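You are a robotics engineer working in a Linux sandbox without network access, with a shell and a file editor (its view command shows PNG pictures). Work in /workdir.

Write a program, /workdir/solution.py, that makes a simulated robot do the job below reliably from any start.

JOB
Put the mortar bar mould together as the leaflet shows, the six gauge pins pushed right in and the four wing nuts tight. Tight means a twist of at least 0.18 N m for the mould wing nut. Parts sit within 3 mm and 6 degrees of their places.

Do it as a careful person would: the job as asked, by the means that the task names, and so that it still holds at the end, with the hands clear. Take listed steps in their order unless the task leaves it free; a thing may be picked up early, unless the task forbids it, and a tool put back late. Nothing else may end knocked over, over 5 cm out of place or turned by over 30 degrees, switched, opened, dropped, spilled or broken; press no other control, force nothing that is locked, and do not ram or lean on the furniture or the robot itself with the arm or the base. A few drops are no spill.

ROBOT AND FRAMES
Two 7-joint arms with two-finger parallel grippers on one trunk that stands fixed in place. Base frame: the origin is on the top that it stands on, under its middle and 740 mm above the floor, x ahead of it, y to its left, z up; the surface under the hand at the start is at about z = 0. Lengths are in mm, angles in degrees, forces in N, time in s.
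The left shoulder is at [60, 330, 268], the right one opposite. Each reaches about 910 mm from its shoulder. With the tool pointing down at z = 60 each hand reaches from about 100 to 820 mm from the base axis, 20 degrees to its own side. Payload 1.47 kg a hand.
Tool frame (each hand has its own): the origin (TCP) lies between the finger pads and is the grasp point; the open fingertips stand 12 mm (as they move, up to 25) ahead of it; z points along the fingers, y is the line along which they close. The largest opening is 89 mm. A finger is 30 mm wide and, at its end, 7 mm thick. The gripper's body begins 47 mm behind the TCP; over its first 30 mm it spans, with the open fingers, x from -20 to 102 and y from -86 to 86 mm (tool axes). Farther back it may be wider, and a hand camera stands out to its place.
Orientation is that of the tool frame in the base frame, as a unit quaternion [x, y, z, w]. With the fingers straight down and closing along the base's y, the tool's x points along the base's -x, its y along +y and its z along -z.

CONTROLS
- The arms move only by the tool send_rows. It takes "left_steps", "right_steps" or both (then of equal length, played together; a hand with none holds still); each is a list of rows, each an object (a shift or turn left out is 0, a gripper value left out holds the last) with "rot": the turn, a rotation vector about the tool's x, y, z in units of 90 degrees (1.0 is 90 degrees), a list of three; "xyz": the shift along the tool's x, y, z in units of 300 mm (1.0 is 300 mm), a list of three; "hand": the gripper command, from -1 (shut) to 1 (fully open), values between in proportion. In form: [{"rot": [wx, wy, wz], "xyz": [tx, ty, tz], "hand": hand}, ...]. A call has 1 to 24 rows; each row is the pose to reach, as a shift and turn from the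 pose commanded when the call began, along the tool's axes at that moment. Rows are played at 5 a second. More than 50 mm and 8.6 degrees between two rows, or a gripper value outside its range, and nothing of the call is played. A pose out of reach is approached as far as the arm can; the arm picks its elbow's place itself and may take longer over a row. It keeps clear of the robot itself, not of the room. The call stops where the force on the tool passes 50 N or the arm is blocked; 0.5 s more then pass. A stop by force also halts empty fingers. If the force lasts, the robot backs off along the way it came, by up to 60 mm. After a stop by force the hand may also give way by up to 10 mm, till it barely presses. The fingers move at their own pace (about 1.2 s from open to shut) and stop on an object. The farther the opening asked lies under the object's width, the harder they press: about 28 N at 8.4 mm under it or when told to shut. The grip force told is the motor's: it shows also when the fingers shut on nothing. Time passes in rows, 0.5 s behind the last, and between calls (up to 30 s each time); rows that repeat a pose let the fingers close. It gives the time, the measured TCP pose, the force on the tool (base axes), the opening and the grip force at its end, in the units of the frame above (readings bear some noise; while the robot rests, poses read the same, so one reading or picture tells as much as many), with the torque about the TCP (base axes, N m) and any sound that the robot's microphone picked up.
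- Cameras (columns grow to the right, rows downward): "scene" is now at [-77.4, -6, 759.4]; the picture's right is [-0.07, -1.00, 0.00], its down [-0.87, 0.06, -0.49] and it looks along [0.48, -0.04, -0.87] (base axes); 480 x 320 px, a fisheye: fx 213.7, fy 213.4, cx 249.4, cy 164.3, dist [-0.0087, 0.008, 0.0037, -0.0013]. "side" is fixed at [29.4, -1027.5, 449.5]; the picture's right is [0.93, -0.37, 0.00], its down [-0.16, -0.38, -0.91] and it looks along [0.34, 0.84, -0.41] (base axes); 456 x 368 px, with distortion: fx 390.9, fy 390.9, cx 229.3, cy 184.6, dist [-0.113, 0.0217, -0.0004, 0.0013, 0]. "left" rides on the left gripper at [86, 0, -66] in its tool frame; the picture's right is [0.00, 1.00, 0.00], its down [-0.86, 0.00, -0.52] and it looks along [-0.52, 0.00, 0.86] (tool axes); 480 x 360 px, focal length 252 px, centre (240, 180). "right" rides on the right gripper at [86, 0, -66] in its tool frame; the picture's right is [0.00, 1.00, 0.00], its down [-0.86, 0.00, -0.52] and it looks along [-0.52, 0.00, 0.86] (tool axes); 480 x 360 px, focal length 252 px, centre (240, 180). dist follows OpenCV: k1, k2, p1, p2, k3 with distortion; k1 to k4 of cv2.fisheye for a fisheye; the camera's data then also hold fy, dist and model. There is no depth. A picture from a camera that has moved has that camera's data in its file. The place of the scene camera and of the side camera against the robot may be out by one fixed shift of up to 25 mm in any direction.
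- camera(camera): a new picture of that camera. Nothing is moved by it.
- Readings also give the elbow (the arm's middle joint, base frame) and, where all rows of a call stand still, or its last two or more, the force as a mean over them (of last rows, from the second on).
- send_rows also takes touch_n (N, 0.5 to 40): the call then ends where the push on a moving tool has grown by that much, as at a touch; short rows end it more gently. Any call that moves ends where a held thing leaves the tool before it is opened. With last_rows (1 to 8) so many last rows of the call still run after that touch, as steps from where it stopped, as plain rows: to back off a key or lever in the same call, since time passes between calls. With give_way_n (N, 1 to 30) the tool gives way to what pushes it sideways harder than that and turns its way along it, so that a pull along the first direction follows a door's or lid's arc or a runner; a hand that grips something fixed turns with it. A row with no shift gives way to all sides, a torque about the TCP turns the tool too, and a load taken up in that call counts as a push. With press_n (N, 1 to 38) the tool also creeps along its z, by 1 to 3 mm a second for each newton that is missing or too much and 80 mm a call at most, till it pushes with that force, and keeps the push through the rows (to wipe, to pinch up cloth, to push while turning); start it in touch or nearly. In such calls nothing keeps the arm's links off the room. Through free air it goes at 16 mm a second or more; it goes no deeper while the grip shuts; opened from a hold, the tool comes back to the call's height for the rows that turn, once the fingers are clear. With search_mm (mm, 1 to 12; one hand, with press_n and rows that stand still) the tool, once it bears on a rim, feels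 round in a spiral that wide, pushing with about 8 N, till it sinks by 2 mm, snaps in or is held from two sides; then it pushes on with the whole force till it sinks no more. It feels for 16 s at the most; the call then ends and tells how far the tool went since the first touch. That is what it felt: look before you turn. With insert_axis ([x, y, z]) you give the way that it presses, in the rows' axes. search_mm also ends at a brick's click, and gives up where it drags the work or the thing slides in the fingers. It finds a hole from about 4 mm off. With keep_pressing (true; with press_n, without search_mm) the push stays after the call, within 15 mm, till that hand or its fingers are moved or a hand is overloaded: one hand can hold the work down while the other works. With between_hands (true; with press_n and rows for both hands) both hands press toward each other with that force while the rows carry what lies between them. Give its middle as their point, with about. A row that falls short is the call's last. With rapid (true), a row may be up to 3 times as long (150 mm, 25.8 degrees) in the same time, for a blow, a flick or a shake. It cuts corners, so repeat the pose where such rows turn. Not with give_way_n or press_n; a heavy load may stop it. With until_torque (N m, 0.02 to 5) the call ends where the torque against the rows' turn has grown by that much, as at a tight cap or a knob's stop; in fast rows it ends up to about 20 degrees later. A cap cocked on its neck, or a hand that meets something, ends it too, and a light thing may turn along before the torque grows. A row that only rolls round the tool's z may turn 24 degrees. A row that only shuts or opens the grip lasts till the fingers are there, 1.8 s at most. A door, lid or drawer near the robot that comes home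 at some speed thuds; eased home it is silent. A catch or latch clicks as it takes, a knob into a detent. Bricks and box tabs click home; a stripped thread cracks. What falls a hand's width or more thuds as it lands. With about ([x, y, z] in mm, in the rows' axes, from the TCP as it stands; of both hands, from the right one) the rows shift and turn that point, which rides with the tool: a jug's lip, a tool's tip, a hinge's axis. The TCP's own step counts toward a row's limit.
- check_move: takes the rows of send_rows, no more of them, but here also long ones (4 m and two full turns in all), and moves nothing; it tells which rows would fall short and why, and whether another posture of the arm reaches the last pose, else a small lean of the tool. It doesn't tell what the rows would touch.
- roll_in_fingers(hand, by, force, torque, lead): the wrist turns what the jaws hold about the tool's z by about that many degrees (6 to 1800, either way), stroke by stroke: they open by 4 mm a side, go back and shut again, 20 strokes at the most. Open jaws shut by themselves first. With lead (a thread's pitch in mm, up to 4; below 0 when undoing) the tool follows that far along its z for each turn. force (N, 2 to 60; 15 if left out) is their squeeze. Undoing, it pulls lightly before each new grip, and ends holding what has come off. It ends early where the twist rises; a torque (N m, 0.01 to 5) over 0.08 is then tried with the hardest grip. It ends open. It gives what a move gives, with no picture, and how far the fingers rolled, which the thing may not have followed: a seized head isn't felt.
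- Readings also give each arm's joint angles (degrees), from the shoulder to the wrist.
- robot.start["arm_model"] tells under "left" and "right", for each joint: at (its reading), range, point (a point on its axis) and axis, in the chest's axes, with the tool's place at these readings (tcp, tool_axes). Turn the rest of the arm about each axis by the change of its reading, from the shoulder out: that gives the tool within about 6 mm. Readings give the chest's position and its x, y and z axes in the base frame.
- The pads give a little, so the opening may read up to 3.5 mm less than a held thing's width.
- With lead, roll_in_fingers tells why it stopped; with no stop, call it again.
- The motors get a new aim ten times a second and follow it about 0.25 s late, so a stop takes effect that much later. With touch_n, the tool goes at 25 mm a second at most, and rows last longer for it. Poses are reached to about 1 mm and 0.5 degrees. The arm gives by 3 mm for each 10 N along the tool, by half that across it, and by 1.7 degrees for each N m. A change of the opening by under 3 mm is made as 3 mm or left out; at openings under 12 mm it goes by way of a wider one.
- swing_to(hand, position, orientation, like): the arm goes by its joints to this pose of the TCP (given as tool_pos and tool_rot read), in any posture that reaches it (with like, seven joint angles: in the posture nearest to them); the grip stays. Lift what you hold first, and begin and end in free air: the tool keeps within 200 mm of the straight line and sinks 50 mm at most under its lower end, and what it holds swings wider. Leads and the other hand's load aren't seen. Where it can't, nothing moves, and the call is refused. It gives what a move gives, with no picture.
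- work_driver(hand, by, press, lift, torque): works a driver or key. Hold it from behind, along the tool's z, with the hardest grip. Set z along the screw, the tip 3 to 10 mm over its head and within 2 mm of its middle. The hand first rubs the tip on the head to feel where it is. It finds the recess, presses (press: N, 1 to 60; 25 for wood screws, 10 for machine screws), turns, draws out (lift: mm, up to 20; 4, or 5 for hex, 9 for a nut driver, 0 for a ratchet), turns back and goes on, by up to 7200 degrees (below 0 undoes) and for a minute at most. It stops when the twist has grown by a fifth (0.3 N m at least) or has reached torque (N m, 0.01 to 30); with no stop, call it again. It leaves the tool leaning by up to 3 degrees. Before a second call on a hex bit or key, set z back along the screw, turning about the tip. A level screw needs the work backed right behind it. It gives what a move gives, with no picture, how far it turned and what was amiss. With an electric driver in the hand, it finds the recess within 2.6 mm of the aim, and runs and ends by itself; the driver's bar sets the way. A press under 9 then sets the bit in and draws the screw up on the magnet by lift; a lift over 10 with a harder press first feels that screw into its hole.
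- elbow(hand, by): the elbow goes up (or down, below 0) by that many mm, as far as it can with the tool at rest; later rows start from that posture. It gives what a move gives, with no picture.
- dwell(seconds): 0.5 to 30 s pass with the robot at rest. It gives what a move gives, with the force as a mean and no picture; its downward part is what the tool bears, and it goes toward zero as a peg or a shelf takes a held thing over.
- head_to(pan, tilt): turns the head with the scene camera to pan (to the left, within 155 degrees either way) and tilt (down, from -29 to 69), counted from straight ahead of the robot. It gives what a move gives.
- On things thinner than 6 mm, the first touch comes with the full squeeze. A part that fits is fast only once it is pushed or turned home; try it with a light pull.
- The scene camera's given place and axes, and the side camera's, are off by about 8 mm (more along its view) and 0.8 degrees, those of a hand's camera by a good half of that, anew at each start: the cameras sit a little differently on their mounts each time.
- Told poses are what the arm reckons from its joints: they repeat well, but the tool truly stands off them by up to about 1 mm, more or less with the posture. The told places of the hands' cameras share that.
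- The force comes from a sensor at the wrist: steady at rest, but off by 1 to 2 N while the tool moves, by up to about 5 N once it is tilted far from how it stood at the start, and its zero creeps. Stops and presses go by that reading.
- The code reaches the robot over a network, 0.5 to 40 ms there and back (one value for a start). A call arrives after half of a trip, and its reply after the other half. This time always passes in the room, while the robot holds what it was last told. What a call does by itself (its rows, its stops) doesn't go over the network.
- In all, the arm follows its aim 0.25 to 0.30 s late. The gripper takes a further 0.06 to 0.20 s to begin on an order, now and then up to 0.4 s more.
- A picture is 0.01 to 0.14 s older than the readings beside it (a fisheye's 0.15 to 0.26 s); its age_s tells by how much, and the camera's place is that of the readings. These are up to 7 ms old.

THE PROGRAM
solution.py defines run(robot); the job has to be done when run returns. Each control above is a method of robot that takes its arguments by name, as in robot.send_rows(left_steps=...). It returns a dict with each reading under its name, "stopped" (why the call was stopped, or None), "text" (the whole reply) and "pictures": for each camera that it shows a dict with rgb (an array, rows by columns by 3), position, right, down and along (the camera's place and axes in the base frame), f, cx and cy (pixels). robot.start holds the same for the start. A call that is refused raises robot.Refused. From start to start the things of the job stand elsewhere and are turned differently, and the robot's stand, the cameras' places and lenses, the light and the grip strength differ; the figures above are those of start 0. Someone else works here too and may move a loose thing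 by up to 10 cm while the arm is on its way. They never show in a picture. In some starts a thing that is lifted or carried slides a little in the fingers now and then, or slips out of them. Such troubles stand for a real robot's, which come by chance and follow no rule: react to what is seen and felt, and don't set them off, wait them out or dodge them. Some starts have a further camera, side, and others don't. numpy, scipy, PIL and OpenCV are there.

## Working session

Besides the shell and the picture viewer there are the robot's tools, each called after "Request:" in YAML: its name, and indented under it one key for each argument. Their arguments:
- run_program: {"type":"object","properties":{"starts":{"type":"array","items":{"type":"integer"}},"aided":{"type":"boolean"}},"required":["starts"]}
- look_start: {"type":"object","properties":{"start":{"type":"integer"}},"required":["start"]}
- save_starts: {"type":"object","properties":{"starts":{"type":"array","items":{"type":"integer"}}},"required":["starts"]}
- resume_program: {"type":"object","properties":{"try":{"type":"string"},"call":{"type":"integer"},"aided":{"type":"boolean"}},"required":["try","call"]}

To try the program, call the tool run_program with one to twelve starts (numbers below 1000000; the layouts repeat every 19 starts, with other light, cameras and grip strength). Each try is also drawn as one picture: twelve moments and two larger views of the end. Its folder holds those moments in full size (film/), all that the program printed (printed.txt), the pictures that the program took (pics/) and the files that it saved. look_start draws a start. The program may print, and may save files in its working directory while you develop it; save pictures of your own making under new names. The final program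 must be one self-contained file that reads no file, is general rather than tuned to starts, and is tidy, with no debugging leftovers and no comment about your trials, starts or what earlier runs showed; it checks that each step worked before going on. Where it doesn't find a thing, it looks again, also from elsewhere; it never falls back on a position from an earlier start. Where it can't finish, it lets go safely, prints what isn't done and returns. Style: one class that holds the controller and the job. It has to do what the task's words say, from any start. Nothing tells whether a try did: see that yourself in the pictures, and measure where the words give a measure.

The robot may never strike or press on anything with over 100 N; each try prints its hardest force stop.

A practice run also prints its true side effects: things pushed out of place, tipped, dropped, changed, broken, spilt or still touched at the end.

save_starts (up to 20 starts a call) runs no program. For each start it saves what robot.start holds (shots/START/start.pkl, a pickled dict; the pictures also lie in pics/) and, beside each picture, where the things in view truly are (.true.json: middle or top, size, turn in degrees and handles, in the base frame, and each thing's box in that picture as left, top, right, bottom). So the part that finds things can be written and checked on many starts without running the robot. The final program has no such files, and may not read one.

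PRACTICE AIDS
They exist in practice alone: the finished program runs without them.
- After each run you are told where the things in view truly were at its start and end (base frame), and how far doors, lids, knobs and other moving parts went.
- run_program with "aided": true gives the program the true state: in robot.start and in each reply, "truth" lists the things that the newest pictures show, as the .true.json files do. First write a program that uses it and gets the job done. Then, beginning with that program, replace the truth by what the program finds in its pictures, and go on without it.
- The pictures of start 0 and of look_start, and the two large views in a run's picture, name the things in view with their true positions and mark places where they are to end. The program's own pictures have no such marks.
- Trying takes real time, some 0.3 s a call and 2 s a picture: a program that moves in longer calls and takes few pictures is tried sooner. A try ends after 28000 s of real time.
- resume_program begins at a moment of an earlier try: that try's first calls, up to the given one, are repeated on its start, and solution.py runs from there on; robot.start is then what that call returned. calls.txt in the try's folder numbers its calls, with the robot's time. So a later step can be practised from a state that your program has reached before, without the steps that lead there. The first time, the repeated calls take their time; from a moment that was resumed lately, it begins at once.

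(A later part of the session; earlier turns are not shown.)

```bash
cd /workdir/dev && cat h_main.py
```

```text
# ---------------------------------------------------------------- the controller and the job

HANDS = ('left', 'right')
WIDE = 88.0
TRAVEL_FLOOR = 72.0
REST = np.array([90.0, -5, -90, 38, 0, 125, 0])


class Mishap(Exception):
    """A step went wrong; the job looks again and tries once more."""


class Assembler:
    def __init__(self, robot):
        self.robot, self.now, self.hand = robot, robot.start, HANDS[0]
        chest = frame(self.now['chest position'], np.array(self.now['chest axes']).T)
        self.arms = {hand: arm_from(robot.start['arm_model'][hand], chest) for hand in HANDS}
        self.offsets = {hand: np.eye(4) for hand in HANDS}
        self.skew = dict(self.offsets)
        self.aims = {hand: self.tool(hand) for hand in HANDS}
        self.mounts = {hand: np.eye(4) for hand in HANDS}
        self.loads = {hand: None for hand in HANDS}
        self.failed = {hand: [] for hand in HANDS}
        self.base = self.leaflet = None
        self.base_lost = False
        self.loose, self.leads = [], []
        self.fitted = {kind: set() for kind in COUNT}
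        self.plates, self.tight, self.inspected = list(PLACES['plate']), set(), set()
        self.dice = np.random.default_rng(0)

    # ------------------------------------------------------------ readings and plain moves

    @property
    def aim(self):
        """The pose that the working hand was last told to take."""
        return self.aims[self.hand]

    @property
    def load(self):
        return self.loads[self.hand]

    def reading(self, name, hand=None):
        return np.array(self.now[f'{hand or self.hand}_{name}'], float)

    def tool(self, hand=None):
        """The measured pose, in the frame in which that hand's camera last told its place."""
        axes = Rotation.from_quat(self.reading('tool_rot', hand)).as_matrix()
        return self.skew[hand or self.hand] @ frame(self.reading('tool_pos', hand), axes)

    def play(self, poses, width=None, **options):
        """Send rows to the working hand; tells why they were stopped, if they were."""
        steps = [inv(self.aim) @ pose for pose in poses]
        rows = [{'xyz': (step[:3, 3] / 300).tolist(), 'rot': (rotvec(step) / 90).tolist()} for step in steps]
        if width is not None:
            rows[0]['hand'] = float(np.clip(width / 44.5 - 1, -1, 1))
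        self.now = self.robot.send_rows(**{f'{self.hand}_steps': rows}, **options)
        stopped = self.now['stopped'] or ('out of reach' if 'out of reach' in self.now['text'] else None)
        self.aims[self.hand] = self.tool() if stopped else poses[-1]
        if stopped == 'out of reach':
            self.failed[self.hand].append(self.reading('joint angles'))
        self.check_load()
        return stopped

    def check_load(self):
        if self.load and (self.reading('width') < 2 or 'left the tool' in (self.now['stopped'] or '')):
            kind, self.loads[self.hand] = self.load.kind, None
            self.leads.append(self.tool()[:3, 3] * (1, 1, 0))
            raise Mishap(f'the {kind} slipped out of the fingers')

    def glide(self, goal, step=35.0, rest=0, **options):
        """Move in a straight line, by step mm a row, and stand for rest rows."""
        count = int(max(gap(self.aim, goal) / step, swing_angle(self.aim, goal) / 8)) + 1
        poses = [blend(self.aim, goal, (i + 1) / count) for i in range(count)] + [goal] * rest
        for i in range(0, len(poses), 24):
            stopped = self.play(poses[i:i + 24], **options)
            if stopped:
                return stopped
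        return None

    def jaws(self, width):
        if width == 0 or abs(width - self.reading('width')) > 3:
            self.play([self.aim], width)
        return float(self.reading('width'))

    # ------------------------------------------------------------ obstacles

    def room(self):
        solids = grown(POLE, 4)
        if self.leaflet is not None:
            leaflet = prism_solid(LEAFLET_SIDE, -214, 214, turn(x=90))
            solids += [planes @ inv(self.leaflet) for planes in grown([leaflet], 4) + WALLS]
        return solids + [planes for hand in HANDS for planes in PEDESTALS[hand]]

    def mould(self, without=None):
        """Solids for the base and what is on it, but for one (kind, place)."""
        solids = [box_solid((-102, 102, -108, 108, 0, BASE_TOP), self.base)]
        for i, (x, y) in enumerate(STUDS):
            reach, top = (18, 74 if i in self.tight else 80) if i in self.fitted['nut'] else (3, STUD_TOP)
            if without != ('nut', i) and (without is None or without[0] != 'plate'):
                solids.append(box_solid((x - reach, x + reach, y - reach, y + reach, MOULD_TOP * (reach > 3), top), self.base))
        for kind in ('plate', 'wall', 'pin'):
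            solids += [box_solid(BOXES[kind], self.base @ PLACES[kind][i])
                       for i in self.fitted[kind] if without != (kind, i)]
        return solids

    def clutter(self, without=None):
        return [box_solid(BOXES[part.kind], part.pose) for part in self.loose if part is not without]

    @staticmethod
    def bulk(width, load=None):
        spheres = hand_spheres(width)
        return spheres if load is None else np.vstack([spheres, load_spheres(load.kind, load.grip)])

    def arm_spheres(self, hand, joints=None):
        """The whole arm with its load, as it stands or at other joint angles."""
        arm, spheres = self.arms[hand], self.bulk(self.reading('width', hand), self.loads[hand])
        joints = (self.reading('joint angles', hand) if joints is None else joints)[None]
        middles = np.vstack([link_spheres(arm, joints)[0], carry(tool_frames(arm, joints)[0], spheres[:, :3])])
        return np.column_stack([middles, np.concatenate([arm.radii, spheres[:, 3]])])

    def arm_room(self, hand, joints, spheres, solids, other):
        """How far the arm's links keep from the solids, and all of it from itself and from the other arm."""
        arm = self.arms[hand]
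        links, tool = link_spheres(arm, joints), carry_all(tool_frames(arm, joints), spheres[:, :3])
        upper, stout = arm.link <= 2, spheres[:, 3] >= 5
        everything = np.concatenate([links, tool[:, stout]], axis=1)
        radii = np.concatenate([arm.radii, spheres[stout, 3]])
        return np.min([clearance(links[:, 2:], arm.radii[2:], solids + [BENCH_TOP]) - 8,
                       sphere_gap(tool, spheres[:, 3], links[:, upper], arm.radii[upper]) - 12,
                       sphere_gap(everything, radii, other[:, :3], other[:, 3]) - 38], axis=0)

    def setbacks(self, hand, joints):
        """How often a move to about these postures has failed."""
        return sum((np.abs(joints - failed)[:, :6].max(axis=1) < 12 for failed in self.failed[hand]), np.zeros(len(joints)))

    # ------------------------------------------------------------ planning

    def stations(self, hand, chains, spheres, solids):
        """For chains of tool poses, each passed in straight lines: a cost, and the joints at its first pose."""
        chains = np.asarray(chains)
        if len(chains) > 200:
            parts = [self.stations(hand, chains[i:i + 200], spheres, solids) for i in range(0, len(chains), 200)]
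            return tuple(np.concatenate(results) for results in zip(*parts))
        costs, starts = np.full(len(chains), np.inf), np.zeros((len(chains), 7))
        arm, room = self.arms[hand], self.room()
        other = self.arm_spheres(HANDS[hand == 'left'], REST)
        middles = carry_all(chains, spheres[:, :3])
        space = clearance(middles, spheres[:, 3], solids + room).min(axis=1)
        good = (space > 0.5) & ((middles[..., 2] - spheres[:, 3]).min(axis=(1, 2)) > -1)
        good &= clearance(middles[:, 0], spheres[:, 3], room) > 5
        good &= np.linalg.norm(carry_all(chains[:, -1], [(0, 0, -247)])[:, 0] - arm.points[0], axis=1) < 730
        good = np.flatnonzero(good)
        if len(good) == 0:
            return costs, starts
        joints, real = postures(arm, chains[good, -1])
        owner, joints = np.repeat(good, real.shape[1])[real.ravel()], joints[real]
        cost = np.maximum(10 - space[owner], 0) / 8
        for i in reversed(range(chains.shape[1])):
            joints, real = solve(arm, chains[owner, i], joints, 1 if i == chains.shape[1] - 1 else 5)
            cost = cost + np.where(real, strain(arm, joints), np.inf) / chains.shape[1]
            owner, joints, cost = (a[np.isfinite(cost)] for a in (owner, joints, cost))
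            if len(owner) == 0:
                return costs, starts
            left = self.arm_room(hand, joints, spheres, solids + room, other)
            cost = cost + np.where(left > 5, np.maximum(45 - left, 0) / 30, np.inf) / chains.shape[1]
            cost = cost + 3 * self.setbacks(hand, joints)
        for k in np.argsort(-cost):
            costs[owner[k]], starts[owner[k]] = cost[k], joints[k]
        return costs, starts

    def route(self, goal):
        """Postures from here to the goal, such that the joints can go evenly from each to the next."""
        arm, start = self.arms[self.hand], self.reading('joint angles')
        spheres = self.bulk(self.reading('width'), self.load)
        solids = self.room() + grown([BENCH_TOP], TRAVEL_FLOOR)
        other = self.arm_spheres(HANDS[self.hand == 'left'])

        def space(joints):
            tool = clearance(carry_all(tool_frames(arm, joints), spheres[:, :3]), spheres[:, 3], solids)
            return np.minimum(tool, self.arm_room(self.hand, joints, spheres, solids, other))

        def clear(a, b):
            shares = np.linspace(0, 1, int(np.abs((b - a) * (1, 1, 1, 1, 0.6, 0.6, 0.3)).max() / 2.5) + 3)
            joints = a + np.outer(shares, b - a)
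            left = space(joints)
            away = np.abs(joints[:, None, :6] - (start[:6], goal[:6])).max(axis=2)
            shunned = self.setbacks(self.hand, joints[away.min(axis=1) > 25]).any()
            return not shunned and bool(np.all(left > np.minimum((ends - 3 + away).min(axis=1), 20)))

        ends = space(np.array([start, goal]))
        if clear(start, goal):
            return [goal]
        trees = [[[start]], [[goal]]]
        for attempt in range(8):
            vias = start + self.dice.uniform(-0.1, 1.1, (400, 7)) * (goal - start)
            vias[::4], vias[1::4] = start, goal
            vias[:, :6] += self.dice.normal(size=(400, 6)) * self.dice.uniform(3, 30 + 5 * attempt, (400, 1))
            vias = vias[np.isfinite(strain(arm, vias))]
            vias = sorted(vias[space(vias) > 25], key=lambda v: np.linalg.norm(v - start) + np.linalg.norm(v - goal))
            for via in vias[::1 + attempt % 3][:60]:
                ways = []
                for tree in trees:
                    near = sorted(tree[1:], key=lambda way: np.linalg.norm(way[-1] - via))
                    ways.append(next((way for way in tree[:1] + near[:2] if clear(way[-1], via)), None))
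                    if ways[-1] is not None:
                        tree.append(ways[-1] + [via])
                if ways[0] is not None and ways[1] is not None:
                    return ways[0][1:] + [via] + ways[1][::-1]
        raise Mishap('no free way for the arm')

    def travel(self, joints, pose=None):
        """Swing the working arm to a posture, in stretches over which the tool keeps near a straight line."""
        arm = self.arms[self.hand]
        pending = self.route(joints)
        while pending:
            start, goal = self.reading('joint angles'), pending[0]
            path = tool_frames(arm, start + np.outer(np.linspace(0, 1, 15), goal - start))[:, :3, 3]
            bow = np.linalg.norm(path - np.linspace(path[0], path[-1], 15), axis=1).max()
            if bow > 110 or path[:, 2].min() < min(path[0, 2], path[-1, 2]) - 30:
                pending.insert(0, (start + goal) / 2)
                continue
            target = tool_frames(arm, goal[None])[0] if pose is None or len(pending) > 1 else pose
            told = inv(self.offsets[self.hand]) @ target
            try:
                self.now = self.robot.swing_to(hand=self.hand, position=told[:3, 3].tolist(), like=goal.tolist(),
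                                               orientation=Rotation.from_matrix(told[:3, :3]).as_quat().tolist())
            except self.robot.Refused as refusal:
                if np.abs(goal - start).max() > 20:
                    pending.insert(0, (start + goal) / 2)
                    continue
                self.failed[self.hand] += [goal, joints]
                raise Mishap(f'swing refused: {refusal}') from None
            self.skew[self.hand] = self.offsets[self.hand]
            self.aims[self.hand] = self.tool() if self.now['stopped'] else target
            self.check_load()
            if self.now['stopped']:
                self.failed[self.hand] += [self.reading('joint angles'), joints]
                raise Mishap(f'swing {self.now["stopped"]}')
            pending.pop(0)

    def park(self):
        joints = self.reading('joint angles')
        if np.abs(joints - REST)[:6].max() > 12:
            self.travel(np.append(REST[:6], np.clip(joints[6], -90, 90)))

    def use(self, hand):
        if hand != self.hand:
            self.park()
            self.hand = hand

    def effort(self, hand, joints):
        """A cost for getting that hand to these postures."""
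        return np.abs(joints - self.reading('joint angles', hand)).max(axis=-1) / 300 + 0.5 * (hand != self.hand)

    # ------------------------------------------------------------ looking

    def look(self):
        """A picture from the working hand, with the robot masked out."""
        picture = self.robot.camera(camera=self.hand)['pictures'][self.hand]
        view = make_view(picture, self.mounts[self.hand], self.offsets[self.hand])
        view.width = float(self.reading('width'))
        drift = view.tool @ inv(self.tool())
        self.skew[self.hand], self.aims[self.hand] = drift @ self.skew[self.hand], view.tool
        self.mask(view)
        return view

    def mask(self, view):
        view.free[:] = 1
        for box in finger_boxes(view.width):
            cover(view, carry(view.tool, box_corners(np.add(box, (-1, 1) * 3))))
        cover_spheres(view, self.arm_spheres(HANDS[self.hand == 'left']) + (0, 0, 0, 10))
        cover_spheres(view, self.arm_spheres(self.hand)[:6] + (0, 0, 0, 10))
        for corners in STAND:
            cover(view, corners)
        if self.load:
            cover(view, carry(view.tool @ self.load.grip, box_corners(np.add(BOXES[self.load.kind], (-0.8, 0.8) * 3))))

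    def mask_bench(self, view):
        """Mark where the picture shows the bench top, and take its colour."""
        view.open = np.zeros_like(view.free)
        cover(view, np.vstack([lift(BENCH, z, self.leaflet) for z in (0, 30)]), view.open, 1.0)
        cover(view, np.vstack([lift(LEAFLET_SIDE, z, self.leaflet @ turn(x=90)) for z in (-216, 216)]), view.open)
        cover(view, carry(self.base, box_corners((-103, 103, -109, 109, 0, BASE_TOP))), view.open)
        for kind, places in self.fitted.items():
            for i in places:
                box = (-21, 21, -21, 21, 0, 28) if kind == 'nut' else np.add(BOXES[kind], (-2, 2) * 3)
                cover(view, carry(self.base @ PLACES[kind][i], box_corners(box)), view.open)
        view.open *= view.free
        view.bench_warm = float(np.median(view.warm[view.open > 0.5])) if view.open.sum() > 2000 else None

    def viewpoints(self, hand, targets, distances, pitches, yaws=range(0, 360, 30)):
        """Tool poses that have a target in the upper middle of the picture, with their costs and joints."""
        poses = np.array([shift(*target) @ turn(z=yaw) @ DOWN @ turn(y=pitch - 22) @ shift(z=-distance)
                          @ turn(y=22) @ shift(*-CAMERA_MOUNT[:3, 3]) for target, distance, pitch, yaw
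                          in itertools.product(targets, distances, pitches, yaws)])
        spheres = self.bulk(WIDE, self.loads[hand])
        costs, joints = self.stations(hand, poses[:, None], spheres, grown([BENCH_TOP], TRAVEL_FLOOR + 15))
        return poses, costs, joints

    def look_at(self, target, distances, pitches, liking=lambda pose: 0.0):
        poses, costs, joints = self.viewpoints(self.hand, [target], distances, pitches)
        costs = costs + self.effort(self.hand, joints) + [liking(pose) for pose in poses]
        if not np.isfinite(costs.min()):
            raise Mishap('no place to look from')
        self.travel(joints[costs.argmin()], poses[costs.argmin()])
        self.play([self.aim])
        return self.look()

    def head_view(self, pan, tilt):
        self.now = self.robot.head_to(pan=float(pan), tilt=float(tilt))
        self.now = self.robot.dwell(seconds=0.5)
        view = make_view(self.robot.camera(camera='scene')['pictures']['scene'])
        for hand in HANDS:
            cover_spheres(view, self.arm_spheres(hand) + (0, 0, 0, 10))
        return view

    def get_bearings(self):
        """With both arms raised, find the base and the leaflet with the head camera."""
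        for hand in HANDS:
            self.hand = hand
            self.park()
        for pan in (0, 45, -45, 90, -90):
            first = self.head_view(pan, 60)
            base = spot_base(first)
            if base is None:
                continue
            second = self.head_view(np.degrees(np.arctan2(base[1, 3], base[0, 3] + 77)), 52)
            leaflet = spot_leaflet([first, second], base)
            if leaflet.match > 0.35:
                self.base, self.leaflet = base, leaflet.pose
                return
        raise Mishap('the base and the leaflet are not to be seen')

    def calibrate(self):
        """From the fingers and three views of the bare base: how the camera sits, and how high the arm truly is."""
        views = []
        for width in (WIDE, 50, 16):
            self.jaws(width)
            turns = [heading(view.tool) for view in views]
            views.append(self.look_at(self.base[:3, 3], (290, 340), (12, 28), lambda pose: sum(
                4 * max(0.0, 1 - abs(wrap(heading(pose) - other)) / 110) for other in turns)))
        rough = guess_camera(views)
        fingers = [finger_shape(view.width) for view in views]

        def own(mount):
            return [(view, body, inv(CAMERA_MOUNT @ mount), [], True) for view, body in zip(views, fingers)]

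        rough = rough @ nudge(fit(lambda x: own(rough @ nudge(x)), (3, 3, 3, 0.5, 0.5, 0.5), (4, 3, 2, 1.5)).x)
        for view in views:
            view.camera = view.told @ rough
            self.mask(view)
        fits = [found for found in map(self.find_base, views) if found]
        if not fits:
            raise Mishap('the hand camera does not find the base')
        base = max(fits, key=lambda found: found.evidence).pose

        def layout(x):
            mount = rough @ nudge(x[:6])
            return own(mount) + [(view, SHAPES['base'], inv(view.told @ mount) @ base @ flat(*x[6:]), [], False)
                                 for view in views]

        result = fit(layout, (2, 2, 2, 0.6, 0.6, 0.6, 4, 4, 2, 2), (7, 5, 3, 2, 1.5, 1.5))
        if result.score < 0.55:
            raise Mishap('the hand camera could not be calibrated')
        base = base @ flat(*result.x[6:])
        self.mounts[self.hand], self.offsets[self.hand] = rough @ nudge(result.x[:6]), shift(z=-base[2, 3])
        self.base = self.offsets[self.hand] @ base
        return result

    def mould_shape(self):
        bodies = [(SHAPES[kind], PLACES[kind][i]) for kind in ('plate', 'wall', 'pin') for i in self.fitted[kind]]
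        body = joined([(SHAPES['base'], np.eye(4))] + bodies)
        body.solids += [prism_solid(ngon(19, 8) + STUDS[i], MOULD_TOP, 80) for i in self.fitted['nut']]
        return body

    def find_base(self, view):
        """Find the base anywhere in a picture that shows most of it."""
        rough = spot_base(view, self.base[:3, 3])
        if rough is None:
            return None
        fits = []
        for quarter in range(4):
            pose = rough @ turn(z=90 * quarter)
            if abs(wrap(heading(pose) - heading(self.base))) <= 90:
                fits.append(fit_level(view, self.mould_shape(), pose, pose[:3, 3], [], (10, 10, 5, 0.5), (9, 6, 4, 3, 2, 1.5)))
        best = max(fits, key=lambda found: found.score)
        return best if best.score > 0.5 else None

    def read_leaflet(self):
        """Pin the leaflet down with the hand camera: parts may lie close to its foot."""
        ahead = self.leaflet[:3, 0]
        view = self.look_at(carry(self.leaflet, (30, 0, 50)), (340, 400), (30, 45),
                            lambda pose: 3 * (1 - unit(pose[:2, 0]) @ ahead[:2]))
        rough = settle_leaflet([view], self.leaflet)
        sheet = fit_level(view, LEAFLET_SHEET, rough.pose, rough.pose[:3, 3], [], (8, 8, 3, 0.5), (8, 5, 3, 2))
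        if rough.match > 0.3:
            self.leaflet = sheet.pose if sheet.score > 0.4 else rough.pose
        return rough, sheet

    def take_stock(self, view, around=None):
        """Bring the list of loose parts up to date with a picture."""
        self.mask_bench(view)
        if view.bench_warm is None:
            return []
        blockers = self.mould()
        bars = find_bars(view, blockers, around)
        blockers = blockers + [box_solid(BOXES[bar.kind], bar.pose) for bar in bars]
        found = [part for part in bars + find_brass(view, blockers, around) if self.on_bench(part)]
        for part in found:
            part.spot, part.misses = middle(part.kind, part.pose), 0
            part.trust = part.merit * part.whole * min(1.0, 300 / np.linalg.norm(part.spot - view.camera[:3, 3])) ** 0.5
            rivals = [old for old in self.loose if overlap(old, part)]
            if all(part.trust > 0.9 * old.trust for old in rivals) and part.trust > 0.35:
                self.loose = [old for old in self.loose if all(old is not rival for rival in rivals)] + [part]
        return found

    def on_bench(self, part, margin=0.0):
        spot = carry(inv(self.leaflet), middle(part.kind, part.pose))[:2]
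        return bool(np.all((spot > BENCH[0] + margin) & (spot < BENCH[2] - margin)))

    def missing(self, kind):
        """How many parts of a kind are unaccounted for."""
        return COUNT[kind] - len(self.fitted[kind]) - sum(part.kind == kind for part in self.loose)

    def search(self, enough, limit=14):
        """Look over the bench, each time where the least has been seen, till enough() parts are known."""
        cells = carry(self.leaflet, plane_grid((-590, 190), (-620, 630), 20.0).reshape(-1, 3))
        under = np.all(np.abs(carry(inv(self.base), cells)[:, :2]) < 110, axis=1)
        behind = np.all(np.abs(carry(inv(self.leaflet), cells)[:, :2] - (100, 0)) < (100, 210), axis=1)
        interest = sum(np.exp(-0.5 * (np.linalg.norm((cells - spot)[:, :2], axis=1) / reach) ** 2) / reach ** 2
                       for spot, reach in [(self.base[:3, 3], 330)] + [(lead, 90) for lead in self.leads])
        interest *= ~under * ~behind
        self.leads = []
        targets = carry(self.leaflet, plane_grid((-520, 100), (-525, 530), 150.0).reshape(-1, 3))
        options = []
        for hand in HANDS:
            poses, costs, joints = self.viewpoints(hand, targets, (340,), (18, 36), range(0, 360, 60))
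            for i in np.flatnonzero(costs < 3):
                options.append(Bag(hand=hand, pose=poses[i], cost=costs[i], joints=joints[i],
                                   sight=self.sight(poses[i] @ CAMERA_MOUNT, cells)))
        for _ in range(limit):
            if enough() or not options:
                return
            best = max(options, key=lambda o: interest @ o.sight / (4 + o.cost + 2 * self.effort(o.hand, o.joints)))
            options = [option for option in options if option is not best]
            try:
                self.use(best.hand)
                self.jaws(WIDE)
                self.travel(best.joints, best.pose)
            except Mishap:
                continue
            view = self.look()
            self.take_stock(view)
            interest = interest * np.where(best.sight & (read(view, view.open, cells)[0] > 0.5), 0.2, 1.0)

    def sight(self, camera, points):
        """Which points a hand camera would show well."""
        x, y, z = carry(inv(camera), points).T
        good = (np.abs(x) < 0.8 * z) & (y > -0.55 * z) & (y < 0.25 * z)
        good &= np.linalg.norm(points[:, :2] - camera[:2, 3], axis=1) < 0.9 * camera[2, 3]
        good[good] = ~hidden(points[good], camera[:3, 3], self.room() + self.mould()[:1], margin=10)
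        return good
```

```bash
cd /workdir/dev && (timeout 560 python3 t4.py 0 1 2 3 4 5 6 7 8 9 > o1.txt 2>&1 &) ; timeout 560 python3 t4.py 10 11 12 13 14 15 16 17 18 > o2.txt 2>&1; sleep 20; cat o1.txt o2.txt
```

```text
0 18s plR0(1,0) plR0(3,0) waR0(0,0) waR10(0,0) waL0(1,0) waL0(0,0) piR0(2,1) piR0(1,1) piR0(1,1) piR0(2,2) piL0(3,1) piR4(8,2) nuR0(0,0) lyR0(1,0) lyR1(2,1) RELAY-lyR7(22,2) lyL1(2,1)
1 25s plL10(0,0) plL0(0,0) waL10(0,0) waR0(2,0) waR18(5,1) DRAGr(1,[43. 10.],3)[1] waR0(0,0) piR0(1,1) piR0(1,1) piR0(2,1) piR2(2,1) piL4(4,1) RELAY-piL15(23,1) piL0(1,1) nuL0(0,0) lyR2(2,0) lyR0(1,1) RELAY-lyR8(23,3) lyR3(3,1)
2 32s plL10(0,0) plR10(1,0) waR0(0,0) waR0(0,0) waL0(1,0) waL12(1,0) piL0(1,1) piL0(2,1) piL0(2,1) piR0(2,1) piR0(2,2) RELAY-piR15(25,1) piL0(2,1) nuL0(1,0) lyL1(1,0) lyR1(3,1) RELAY-lyR13(23,2) lyR2(3,2)
3 16s plL10(0,0) plR10(1,0) waL0(1,0) waL0(0,0) waL10(1,0) waR10(1,0) piR0(1,1) piR0(1,1) piR0(2,1) piR0(2,1) piR0(1,1) piL0(2,1) lyL1(1,0) lyR0(1,0) lyL0(3,1) lyL1(2,2)
4 22s plL10(0,0) plR10(2,0) waR10(0,0) waR10(0,0) waL0(1,0) waL0(2,0) piL0(1,1) piL0(1,1) piL0(2,1) piR0(2,1) piR0(2,1) piR0(2,1) nuR4(0,0) lyR0(1,1) lyR0(3,1) RELAY-lyR10(22,2) lyR0(2,2)
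5 17s plL10(0,0) plR0(1,0) waR10(1,0) waL10(1,0) waL10(0,0) waL0(2,1) piL0(1,1) piL0(2,1) piL0(2,1) piR2(3,1) RELAY-piL0(21,1) piR0(2,1) NOPICK pin [] lyL0(2,1) lyL0(1,1) lyL0(1,1) lyR3(4,1)
6 25s plL0(0,0) plR16(2,0) waR0(0,0) waR0(1,0) waL10(1,0) waL0(0,0) piL0(1,1) piL0(1,1) piL0(1,1) piL0(2,1) piL0(2,2) piL0(3,3) nuL4(0,0) nuL4(0,0) nuL4(1,0) lyL0(2,1)
7 29s plL10(0,0) plL0(0,0) waL10(1,0) waR10(1,0) waR10(1,0) waL16(4,1) piL0(1,1) piL0(1,1) piL0(1,1) piR0(2,1) piR4(3,2) piL6(5,1) lyL1(1,0) lyR0(1,0) lyR0(2,1) nuR11(3,0)
10 23s plR10(1,0) RELAY-plL0(22,0) plR0(1,0) waR0(0,0) waR0(1,0) waL0(2,1) waL10(1,1) piL0(1,1) piL0(1,1) piL0(2,1) piR0(2,1) RELAY-piL0(21,3) piR4(4,2) NOPICK pin [array([600.68, 436.56])] nuR4(0,0) lyR0(1,0) lyL0(1,0) nuL2(4,2)
11 18s plR0(2,0) plL11(3,0) waL0(1,0) waR0(1,0) waR0(0,0) waR10(0,0) piR0(1,1) piR0(1,1) piR0(2,1) piR0(2,1) RELAY-piR14(23,1) piR0(2,1) NOPICK pin [] nuR4(0,0) lyR0(1,1) lyR0(1,1)[3,4] lyR0(2,2)
12 16s plL0(1,0) plR0(1,0) waL10(1,0) waL10(0,0) waL10(0,0) waR10(2,0) piL0(2,1) piL0(1,1) piL0(1,1) piL0(4,3) NOPICK pin [] nuL4(0,0) lyL0(1,0) lyL0(1,0) lyL4(7,1)
13 16s plL10(0,0) plR10(2,1) waR10(0,0) waL10(1,0) waL0(0,0) waR2(2,0) piR0(1,1) piR0(1,1) piR0(2,1) piL0(2,1) piL0(1,1) piL0(2,1) nuL0(0,0) lyL0(2,1) lyR0(3,1) lyL4(5,1)
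14 13s plL10(0,0) plR2(2,0) waR10(0,0) waR0(0,0) waL0(1,0) waR6(5,1) piR0(1,1) piR0(1,1) piR2(2,1) piL0(2,1) piR0(3,1) piR0(3,1) lyR0(0,0)[1,4] lyL0(1,0) lyL0(2,1) lyL0(3,2)[3,4]
15 20s plL0(0,0) plR0(1,0) waR10(0,0) waR0(0,0) waL0(1,0) DRAGr(1,[ 2. 44.],0)[2] waR10(0,0) piR0(1,1) piR0(1,1) piR0(1,1) piR0(1,1) piR0(2,1) piR0(2,2) nuR4(0,0) lyR0(1,1) lyR0(2,1) lyL1(2,1)
16 24s plR10(1,0) plR0(0,0) waR10(0,0) waR0(0,0) waL10(1,0) RELAY-waR19(28,0)[2,4] waL0(1,0) piR0(2,1) piR0(1,1) piR0(1,1) piR0(2,1) piR0(1,1) piR0(2,1) nuR4(0,0) lyL2(2,0) NOPICK nut [array([403.,  62.]), array([588.04, -87.93])]
17 25s plL0(0,0) plL0(0,0) waR10(1,0) waR10(0,0) waR0(0,0) waR4(4,0) piR0(1,1) piR0(2,1) piR0(2,1) piL0(2,1) piL0(2,1) piL4(3,1) nuL0(0,0) lyL1(1,0) lyR1(2,0) RELAY-lyR7(21,1) lyR1(2,1)
18 14s plL10(1,0) plR10(2,1) waR0(1,0) waR0(1,0) waL0(1,0) waL0(1,0) piL0(1,1) piL0(1,1) piL0(1,1) piR0(2,1) piR0(2,1) piL0(4,3) lyL0(1,0) lyL0(1,1) lyL1(2,1) lyL0(3,2)
```

```bash
cd /workdir/dev && cat i_plan.py i_see.py i_work.py
```

```text
    # ------------------------------------------------------------ choosing what to take, and how

    def seat(self, kind, i):
        """Where a part belongs, going by the base and the end plates as they were last seen."""
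        if kind == 'wall':
            a, b = (carry(self.plates[k], (sign * GROOVES[i], 3, 0)) for k, sign in ((0, -1), (1, 1)))
            return self.base @ flat(*(a + b)[:2] / 2, np.degrees(np.arctan2(b[1] - a[1], b[0] - a[0])), BASE_TOP)
        if kind == 'pin':
            return self.base @ self.plates[i // 3] @ inv(PLACES['plate'][i // 3]) @ PLACES[kind][i]
        return self.base @ PLACES[kind][i]

    def rate_holds(self, hand, holds, chains, solids):
        """stations() for a list of chains for each hold; both results are indexed by hold and chain."""
        chains = np.array(chains)
        costs, joints = np.zeros(chains.shape[:2]), np.zeros(chains.shape[:2] + (7,))
        for opening in {option.opening for option in holds}:
            same = np.array([option.opening == opening for option in holds])
            cost, start = self.stations(hand, np.concatenate(chains[same]), hand_spheres(opening), solids)
            costs[same], joints[same] = cost.reshape(same.sum(), -1), start.reshape(same.sum(), -1, 7)
        return costs, joints

    def takes(self, hand, holds, poses, solids):
        """What it costs to pick up or set down a part at these poses."""
        chains = [[descent(pose @ inv(option.grip)) for pose in poses] for option in holds]
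        return self.rate_holds(hand, holds, chains, solids)

    def puts(self, hand, kind, holds):
        """The free seats as (place, spin), and what it costs to bring a part to them."""
        seats, costs, joints = [], [], []
        for i in set(range(COUNT[kind])) - self.fitted[kind]:
            chains = [[approach(kind, self.seat(kind, i) @ turn(z=spin), option.grip) for spin in SPINS[kind]]
                      for option in holds]
            cost, start = self.rate_holds(hand, holds, chains, self.mould((kind, i)) + self.clutter())
            seats += [(i, spin) for spin in SPINS[kind]]
            costs.append(np.where([[option.final] for option in holds], cost, np.inf))
            joints.append(start)
        return seats, np.hstack(costs), np.hstack(joints)

    def plan(self, kind):
        """The cheapest pick of a loose part; one that can go straight to a seat comes before any other."""
        picks, onward = [], {}
        for hand, part in itertools.product(HANDS, [part for part in self.loose if part.kind == kind]):
            holds = HOLDS[stance(part)]
            costs, joints = self.takes(hand, holds, [part.pose], self.mould() + self.clutter(part))
            if np.isfinite(costs).any() and (hand, stance(part)) not in onward:
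                onward[hand, stance(part)] = self.puts(hand, kind, holds)[1].min(axis=1)
            for k in np.flatnonzero(np.isfinite(costs[:, 0])):
                cost = costs[k, 0] + holds[k].cost + self.effort(hand, joints[k, 0]) + 2 * (1 - part.trust)
                cost += min(onward[hand, stance(part)][k], 20) + 3 * part.misses + self.dice.uniform(0, part.misses)
                picks.append(Bag(hand=hand, part=part, hold=holds[k], joints=joints[k, 0], cost=cost, slide=None))
        if not picks and kind in HALF:
            picks = [drag for drag in (self.plan_drag(part) for part in self.loose if part.kind == kind) if drag]
        return min(picks, key=lambda pick: pick.cost, default=None)

    def free_spots(self, radius):
        """Spots on the bench with that much room round them, the handiest first."""
        spots = plane_grid((120, 560), (-480, 481), 40.0).reshape(-1, 3)
        inside = carry(inv(self.leaflet), spots)[:, :2]
        spots = spots[np.all((inside > BENCH[0] + radius + 40) & (inside < BENCH[2] - radius - 40), axis=1)]
        solids = self.room() + self.mould() + self.clutter()
        space = clearance(spots[:, None] + 8 * UP, np.zeros(1), solids) - radius
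        spots, space = spots[space > 5], space[space > 5]
        return spots[np.argsort(np.linalg.norm(spots - (300, 0, 0), axis=1) - 3 * np.minimum(space, 50))]

    def plan_relay(self):
        """A free spot to set the load down, from where one of the hands can take it to a seat."""
        load, solids = self.load, self.mould() + self.clutter()
        holds = HOLDS[load.stance]
        onward = {hand: self.puts(hand, load.kind, holds)[1].min(axis=1) + [option.cost for option in holds]
                  for hand in HANDS}
        leads = []
        for spot in self.free_spots(45)[:40]:
            poses = [flat(spot[0], spot[1], yaw) @ RESTS[load.stance] for yaw in range(0, 360, 20)]
            costs, joints = (a[0] for a in self.takes(self.hand, [load], poses, solids))
            body = load_spheres(load.kind, np.eye(4))
            costs[clearance(carry_all(np.array(poses), body[:, :3]), body[:, 3], solids + self.room()) < 20] = np.inf
            if np.isfinite(costs).any():
                costs += np.min([(self.takes(hand, holds, poses, solids)[0] + onward[hand][:, None]).min(axis=0)
                                 for hand in HANDS], axis=0).clip(max=20)
                best = costs.argmin()
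                leads.append(Bag(pose=poses[best], joints=joints[best], cost=costs[best]))
            if sum(lead.cost < 20 for lead in leads) >= 4:
                break
        if not leads:
            raise Mishap(f'no free spot for the {load.kind}')
        return min(leads, key=lambda lead: lead.cost)

    def plan_drag(self, part):
        """A way to slide a bar from a spot where its middle can't be reached to one where it can."""
        solids, body = self.mould() + self.clutter(part), load_spheres(part.kind, np.eye(4))
        holds = drag_holds(part.kind)
        grabs = [Bag(hand=hand, hold=option, cost=cost + option.cost) for hand in HANDS for option, cost
                 in zip(holds, self.takes(hand, holds, [part.pose], solids)[0][:, 0]) if np.isfinite(cost)]
        ends = []
        for x, y, yaw in self.dice.normal(size=(900 * bool(grabs), 3)) * (50, 50, 20):
            end = part.pose @ flat(x, y, yaw)
            swept = np.array([blend(part.pose, end, share) for share in np.linspace(0.1, 1, 10)])
            space = clearance(carry_all(swept, body[:, :3]), body[:, 3], solids + self.room())
            if space.min() > 4 and space[-1] > 12 and self.on_bench(Bag(kind=part.kind, pose=end), 110):
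                ends.append(end)
            if len(ends) == 80:
                break
        if not ends:
            return None
        onward = np.min([self.takes(hand, HOLDS[part.kind], ends, solids)[0].min(axis=0) for hand in HANDS], axis=0)
        onward += [gap(end, part.pose) / 60 + swing_angle(end, part.pose) / 30 for end in ends]
        drags = []
        for grab in sorted(grabs, key=lambda grab: grab.cost)[:8]:
            tool = inv(grab.hold.grip)
            chains = [descent(part.pose @ tool) + [blend(part.pose, end, 0.5) @ tool] + descent(end @ tool)[::-1]
                      for end in ends]
            costs, joints = self.stations(grab.hand, chains, hand_spheres(grab.hold.opening), solids)
            n = (costs + onward).argmin()
            drags.append(Bag(hand=grab.hand, part=part, hold=grab.hold, joints=joints[n], slide=inv(part.pose) @ ends[n],
                             cost=costs[n] + onward[n] + grab.hold.cost))
        return min((drag for drag in drags if np.isfinite(drag.cost)), key=lambda drag: drag.cost, default=None)

    # ------------------------------------------------------------ seeing the mould and the load

    def fit_mould(self, view, reaches):
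        """Fit the base, and the end plates with their play on the studs."""
        solids = [(kind, self.seat(kind, i)) for kind in ('wall', 'pin') for i in self.fitted[kind]]
        solids += [(part.kind, part.pose) for part in self.loose]
        others = [planes for kind, pose in solids for planes in placed_solids(SHAPES[kind], inv(view.camera) @ pose)]
        others += [prism_solid(ngon(19, 8), 0, 28, inv(view.camera) @ self.seat('nut', i)) for i in self.fitted['nut']]
        level = shift(z=-self.base[2, 3]) @ self.base
        start = inv(view.camera) @ level

        def plates(x):
            return [place @ flat(*x[4 + 3 * i:7 + 3 * i]) for i, place in enumerate(PLACES['plate'])]

        def layout(x):
            base = start @ flat(*x[:4])
            items = [(view, SHAPES['plate'], base @ plates(x)[i], others, False) for i in self.fitted['plate']]
            upright = [planes for _, body, local, _, _ in items for planes in placed_solids(body, local)]
            return items + [(view, SHAPES['base'], base, others + upright, False)]

        result = fit(layout, (4, 4, 2, 0.4) + (0.3, 0.3, 0.15) * 2, reaches)
        result.base, result.plates = level @ flat(*result.x[:4]), plates(result.x)
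        return result

    def sight_mould(self, view):
        """Bring the mould's place up to date; the job goes back to planning if it has been moved."""
        result = self.fit_mould(view, (6, 4, 3, 2, 1.5))
        if result.score < 0.5:
            self.base_lost = True
            raise Mishap('the base is not where it was')
        self.base, self.plates = result.base, result.plates
        return result

    def find_mould(self):
        """Look for the base all round the place where it was."""
        view = self.look_at(self.base[:3, 3], (340, 400), (12, 28), lambda pose: self.dice.uniform(0, 2))
        found = self.find_base(view)
        if found is None:
            raise Mishap('the base is not to be seen')
        self.base, self.base_lost = found.pose, False
        self.take_stock(view)

    def sight_nut(self, view, i):
        """How the nut on a stud is turned and how high it stands; it is struck off if it isn't there."""
        fits = [fit_flat(view, 'nut', self.seat('nut', i) @ flat(0, 0, yaw, height), (), (0.6, 0.6, 8, 2), (3, 2, 1.5))
                for yaw in range(0, 180, 15) for height in (0.5, THREAD_START - 0.5)]
        best = max(fits, key=lambda found: found.score)
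        if best.score < 0.45 or not shows_brass(view, 'nut', best.pose):
            self.strike_off('nut', i)
        return best.pose

    def sight_pin(self, view, i):
        """How far a pin stands out from its seat; it is struck off if it isn't there."""
        seat, plate = self.seat('pin', i), self.base @ self.plates[i // 3]
        blockers = placed_solids(SHAPES['plate'], inv(view.camera) @ plate)
        fits = []
        for out, roll in itertools.product((0, 4, 8, 12), (0, 30)):
            pose = seat @ shift(x=-out) @ turn(x=roll)
            found = fit(lambda x: [(view, SHAPES['pin'], inv(view.camera) @ pose @ nudge(x), blockers, False)],
                        (3, 0.5, 0.3, 10, 2, 2), (3, 2, 1.5))
            fits.append(Bag(score=found.score - 0.004 * out, out=out - found.x[0], pose=pose @ nudge(found.x)))
        best = max(fits, key=lambda found: found.score)
        if best.score < 0.4 or not shows_brass(view, 'pin', best.pose):
            self.strike_off('pin', i)
        return best.out

    def strike_off(self, kind, i):
        self.fitted[kind].discard(i)
        if kind == 'nut':
            self.tight.discard(i)
        self.leads.append(self.seat(kind, i)[:3, 3])
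        raise Mishap(f'a {kind} is missing from the mould')

    def screens(self, view):
        """What may hide parts of the load from the camera: the fingers and the end plates."""
        solids = [box_solid(box, view.tool) for box in finger_boxes(view.width)]
        solids += [box_solid((-100, 100, -6, 2, 0, 38), self.base @ self.plates[i]) for i in self.fitted['plate']]
        return [planes @ view.camera for planes in solids]

    def fit_load(self, view, grip, spread, roll=0.0):
        """Fit the load between the fingers; it can slide on the pads and swivel about them."""
        mount, body = inv(view.camera) @ view.tool, CLOSE_SHAPES[self.load.kind]
        screens, pivot = self.screens(view), shift(self.load.pad[0], 0, self.load.pad[1])

        def moved(x):
            return pivot @ nudge(x[:6]) @ inv(pivot) @ grip

        result = fit(lambda x: [(view, body, mount @ moved(x) @ turn(z=roll + sum(x[6:])), screens, True)],
                     spread, (7, 5, 3, 2, 1.5))
        result.grip = moved(result.x)
        return result

    def guess_load(self, view):
        """The likeliest grips among many that have slid and swivelled."""
        load, mount = self.load, inv(view.camera) @ view.tool
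        body, pivot = CLOSE_SHAPES[load.kind], shift(load.pad[0], 0, load.pad[1])
        screens = self.screens(view)
        slides = plane_grid((-14, 14.1), (-10, 14.1), 1.0).reshape(-1, 3)[:, [0, 2, 1]]
        leads = []
        for pitch in np.arange(-15, 15.1, 1.0):
            grip = pivot @ turn(y=pitch) @ inv(pivot) @ load.grip
            edges = seen_edges(view, body, mount @ grip, screens, True)
            grips = np.repeat(grip[None], len(slides), axis=0)
            grips[:, :3, 3] += slides
            evidence, _ = edge_scores(view, edges.points[::2], edges.tangents[::2], mount @ grips, 1.5)
            merit = evidence.sum(axis=1) / np.sqrt(evidence.shape[1] + 10)
            leads.append((merit.max(), grips[merit.argmax()]))
        return [grip for _, grip in sorted(leads, key=lambda lead: -lead[0])[:5]]

    def sight_load(self, view, fresh=False):
        """Find how the load sits between the fingers, and note if it had better be taken anew."""
        load, play = self.load, np.array(PLAY[self.load.kind])
        rolls, spread = (NUT_ROLLS, np.append(play, 3)) if load.stance == 'lying nut' else ((0,), play)
        seen = max((self.fit_load(view, load.grip, spread, roll) for roll in rolls), key=lambda result: result.score)
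        if load.kind not in HALF:
            # One camera can't tell which way a small part has slid, only that it has.
            load.astray |= bool(seen.score < 0.45 or abs(seen.x[0]) > 1.3 or abs(seen.x[4]) > 4)
            load.grip = load.grip if load.astray else seen.grip
            return seen
        kept = self.fit_load(view, load.grip, play * ((1, 1, 1, 1, 0.2, 1) if fresh else (0.02, 1, 0.02, 1, 0.02, 1)))
        if max(kept.score, seen.score) < 0.7:
            others = [self.fit_load(view, grip, play) for grip in self.guess_load(view)]
            seen = max(others + [seen], key=lambda result: result.evidence)
        best = seen if seen.evidence > kept.evidence + 0.06 * kept.count else kept
        if best.score > 0.45 and (fresh or best is seen):
            load.grip = best.grip
        load.astray |= bool(best.score < 0.45 or swing_angle(load.grip, load.taken) > 9)
        return best

    # ------------------------------------------------------------ picking up and setting down

    def move(self, goal, **options):
        stopped = self.glide(goal, **options)
        if stopped:
            raise Mishap(f'a move was cut short: {stopped}')

    def locate(self, part):
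        """Look for a part where it was seen last; forget it if it is no longer there."""
        view, solids = self.look(), self.mould() + self.clutter(part)
        self.mask_bench(view)
        part.misses += 1
        seen = fit_flat(view, part.kind, part.pose, solids, (4, 4, 4, 0.3), (7, 5, 3, 2, 1.5))
        if part.kind in HALF and view.bench_warm and bar_merit(view, part.kind, seen.pose, solids, 1) > 0.45:
            part.pose = seen.pose
            return part
        self.loose = [other for other in self.loose if other is not part]
        self.take_stock(view, part.spot)
        other = next((other for other in self.loose if np.linalg.norm(other.spot - part.spot) < 12), None)
        if part.kind not in HALF and seen.score > max(0.65, other.score + 0.1 if other else 0):
            part.pose = seen.pose
            self.loose = [rest for rest in self.loose if rest is not other] + [part]
            return part
        if other is not None and stance(other) == stance(part):
            twins = [other.pose] + [other.pose @ turn(z=180)] * (part.kind in ('wall', 'nut'))
            other.pose, other.misses = min(twins, key=lambda pose: swing_angle(pose, part.pose)), part.misses
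            if swing_angle(other.pose, part.pose) < 20:
                return other
        self.leads.append(part.spot)
        raise Mishap(f'the {part.kind} is not where it was')

    def grasp(self, pick):
        """Go to a part, look closely and shut the fingers on it."""
        option = pick.hold
        self.use(pick.hand)
        self.jaws(option.opening + 20)
        self.travel(pick.joints, HOVER @ pick.part.pose @ inv(option.grip))
        part = self.locate(pick.part)
        solids = self.mould() + self.clutter(part)
        if not np.isfinite(self.takes(self.hand, [option], [part.pose], grown(solids, -2))[0][0, 0]):
            raise Mishap(f'something is in the way of the {part.kind}')
        self.jaws(option.opening)
        self.move(shift(z=40) @ part.pose @ inv(option.grip), step=20, rest=1)
        view = self.look()
        self.mask_bench(view)
        guesses = find_brass(view, solids, part.spot) if part.kind not in HALF and view.bench_warm else []
        guesses = [guess.pose for guess in guesses + [part] if guess.kind == part.kind
                   and gap(guess.pose, part.pose) < 8 and swing_angle(guess.pose, part.pose) < 20]
        seen = max((fit_flat(view, part.kind, pose, solids, (3, 3, 4, 0.3), (6, 4, 3, 2, 1.5)) for pose in guesses),
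                   key=lambda found: found.score)
        if part.kind == 'plate' and groove_side(view, seen.pose) < 0:
            part.pose = seen.pose @ turn(z=180)
            raise Mishap('the plate stands the other way round')
        if seen.score < 0.4:
            raise Mishap(f'the {part.kind} is not clear to see')
        part.pose = seen.pose
        goal = part.pose @ inv(option.grip)
        self.move(shift(z=32) @ goal, step=10)
        self.move(goal, step=5, touch_n=6)
        width = self.jaws(0)
        if abs(width - option.width) > 2.5:
            self.jaws(option.opening)
            raise Mishap(f'the {part.kind} was not caught')
        return part

    def pick_up(self, pick):
        part = self.grasp(pick)
        self.loose = [other for other in self.loose if other is not part]
        self.loads[self.hand] = Bag(**vars(pick.hold), kind=part.kind, stance=stance(part), misses=part.misses,
                                    tries=0, astray=False)
        self.load.grip = self.load.taken = inv(self.tool()) @ part.pose
        self.move(HOVER @ self.aim, step=15)
        self.sight_load(self.look(), fresh=True)

    def drag(self, pick):
        part = self.grasp(pick)
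        part.pose = part.pose @ pick.slide
        part.spot = middle(part.kind, part.pose)
        self.glide(part.pose @ inv(pick.hold.grip), step=5, touch_n=15)
        self.jaws(pick.hold.opening)
        self.move(HOVER @ self.aim)

    def let_go(self):
        load, self.loads[self.hand] = self.load, None
        self.jaws(load.opening)

    def set_aside(self):
        """Set the load down on a free spot, to take it anew."""
        load, spot = self.load, self.plan_relay()
        self.travel(spot.joints, HOVER @ spot.pose @ inv(load.grip))
        self.sight_load(self.look())
        self.move(shift(z=12) @ spot.pose @ inv(load.grip), step=15)
        self.glide(shift(z=-0.3) @ spot.pose @ inv(load.grip), step=1, touch_n=4)
        self.let_go()
        self.loose.append(Bag(kind=load.kind, pose=spot.pose, spot=middle(load.kind, spot.pose), trust=0.8,
                              score=0.0, misses=load.misses - 1))
        self.move(HOVER @ self.aim)
```

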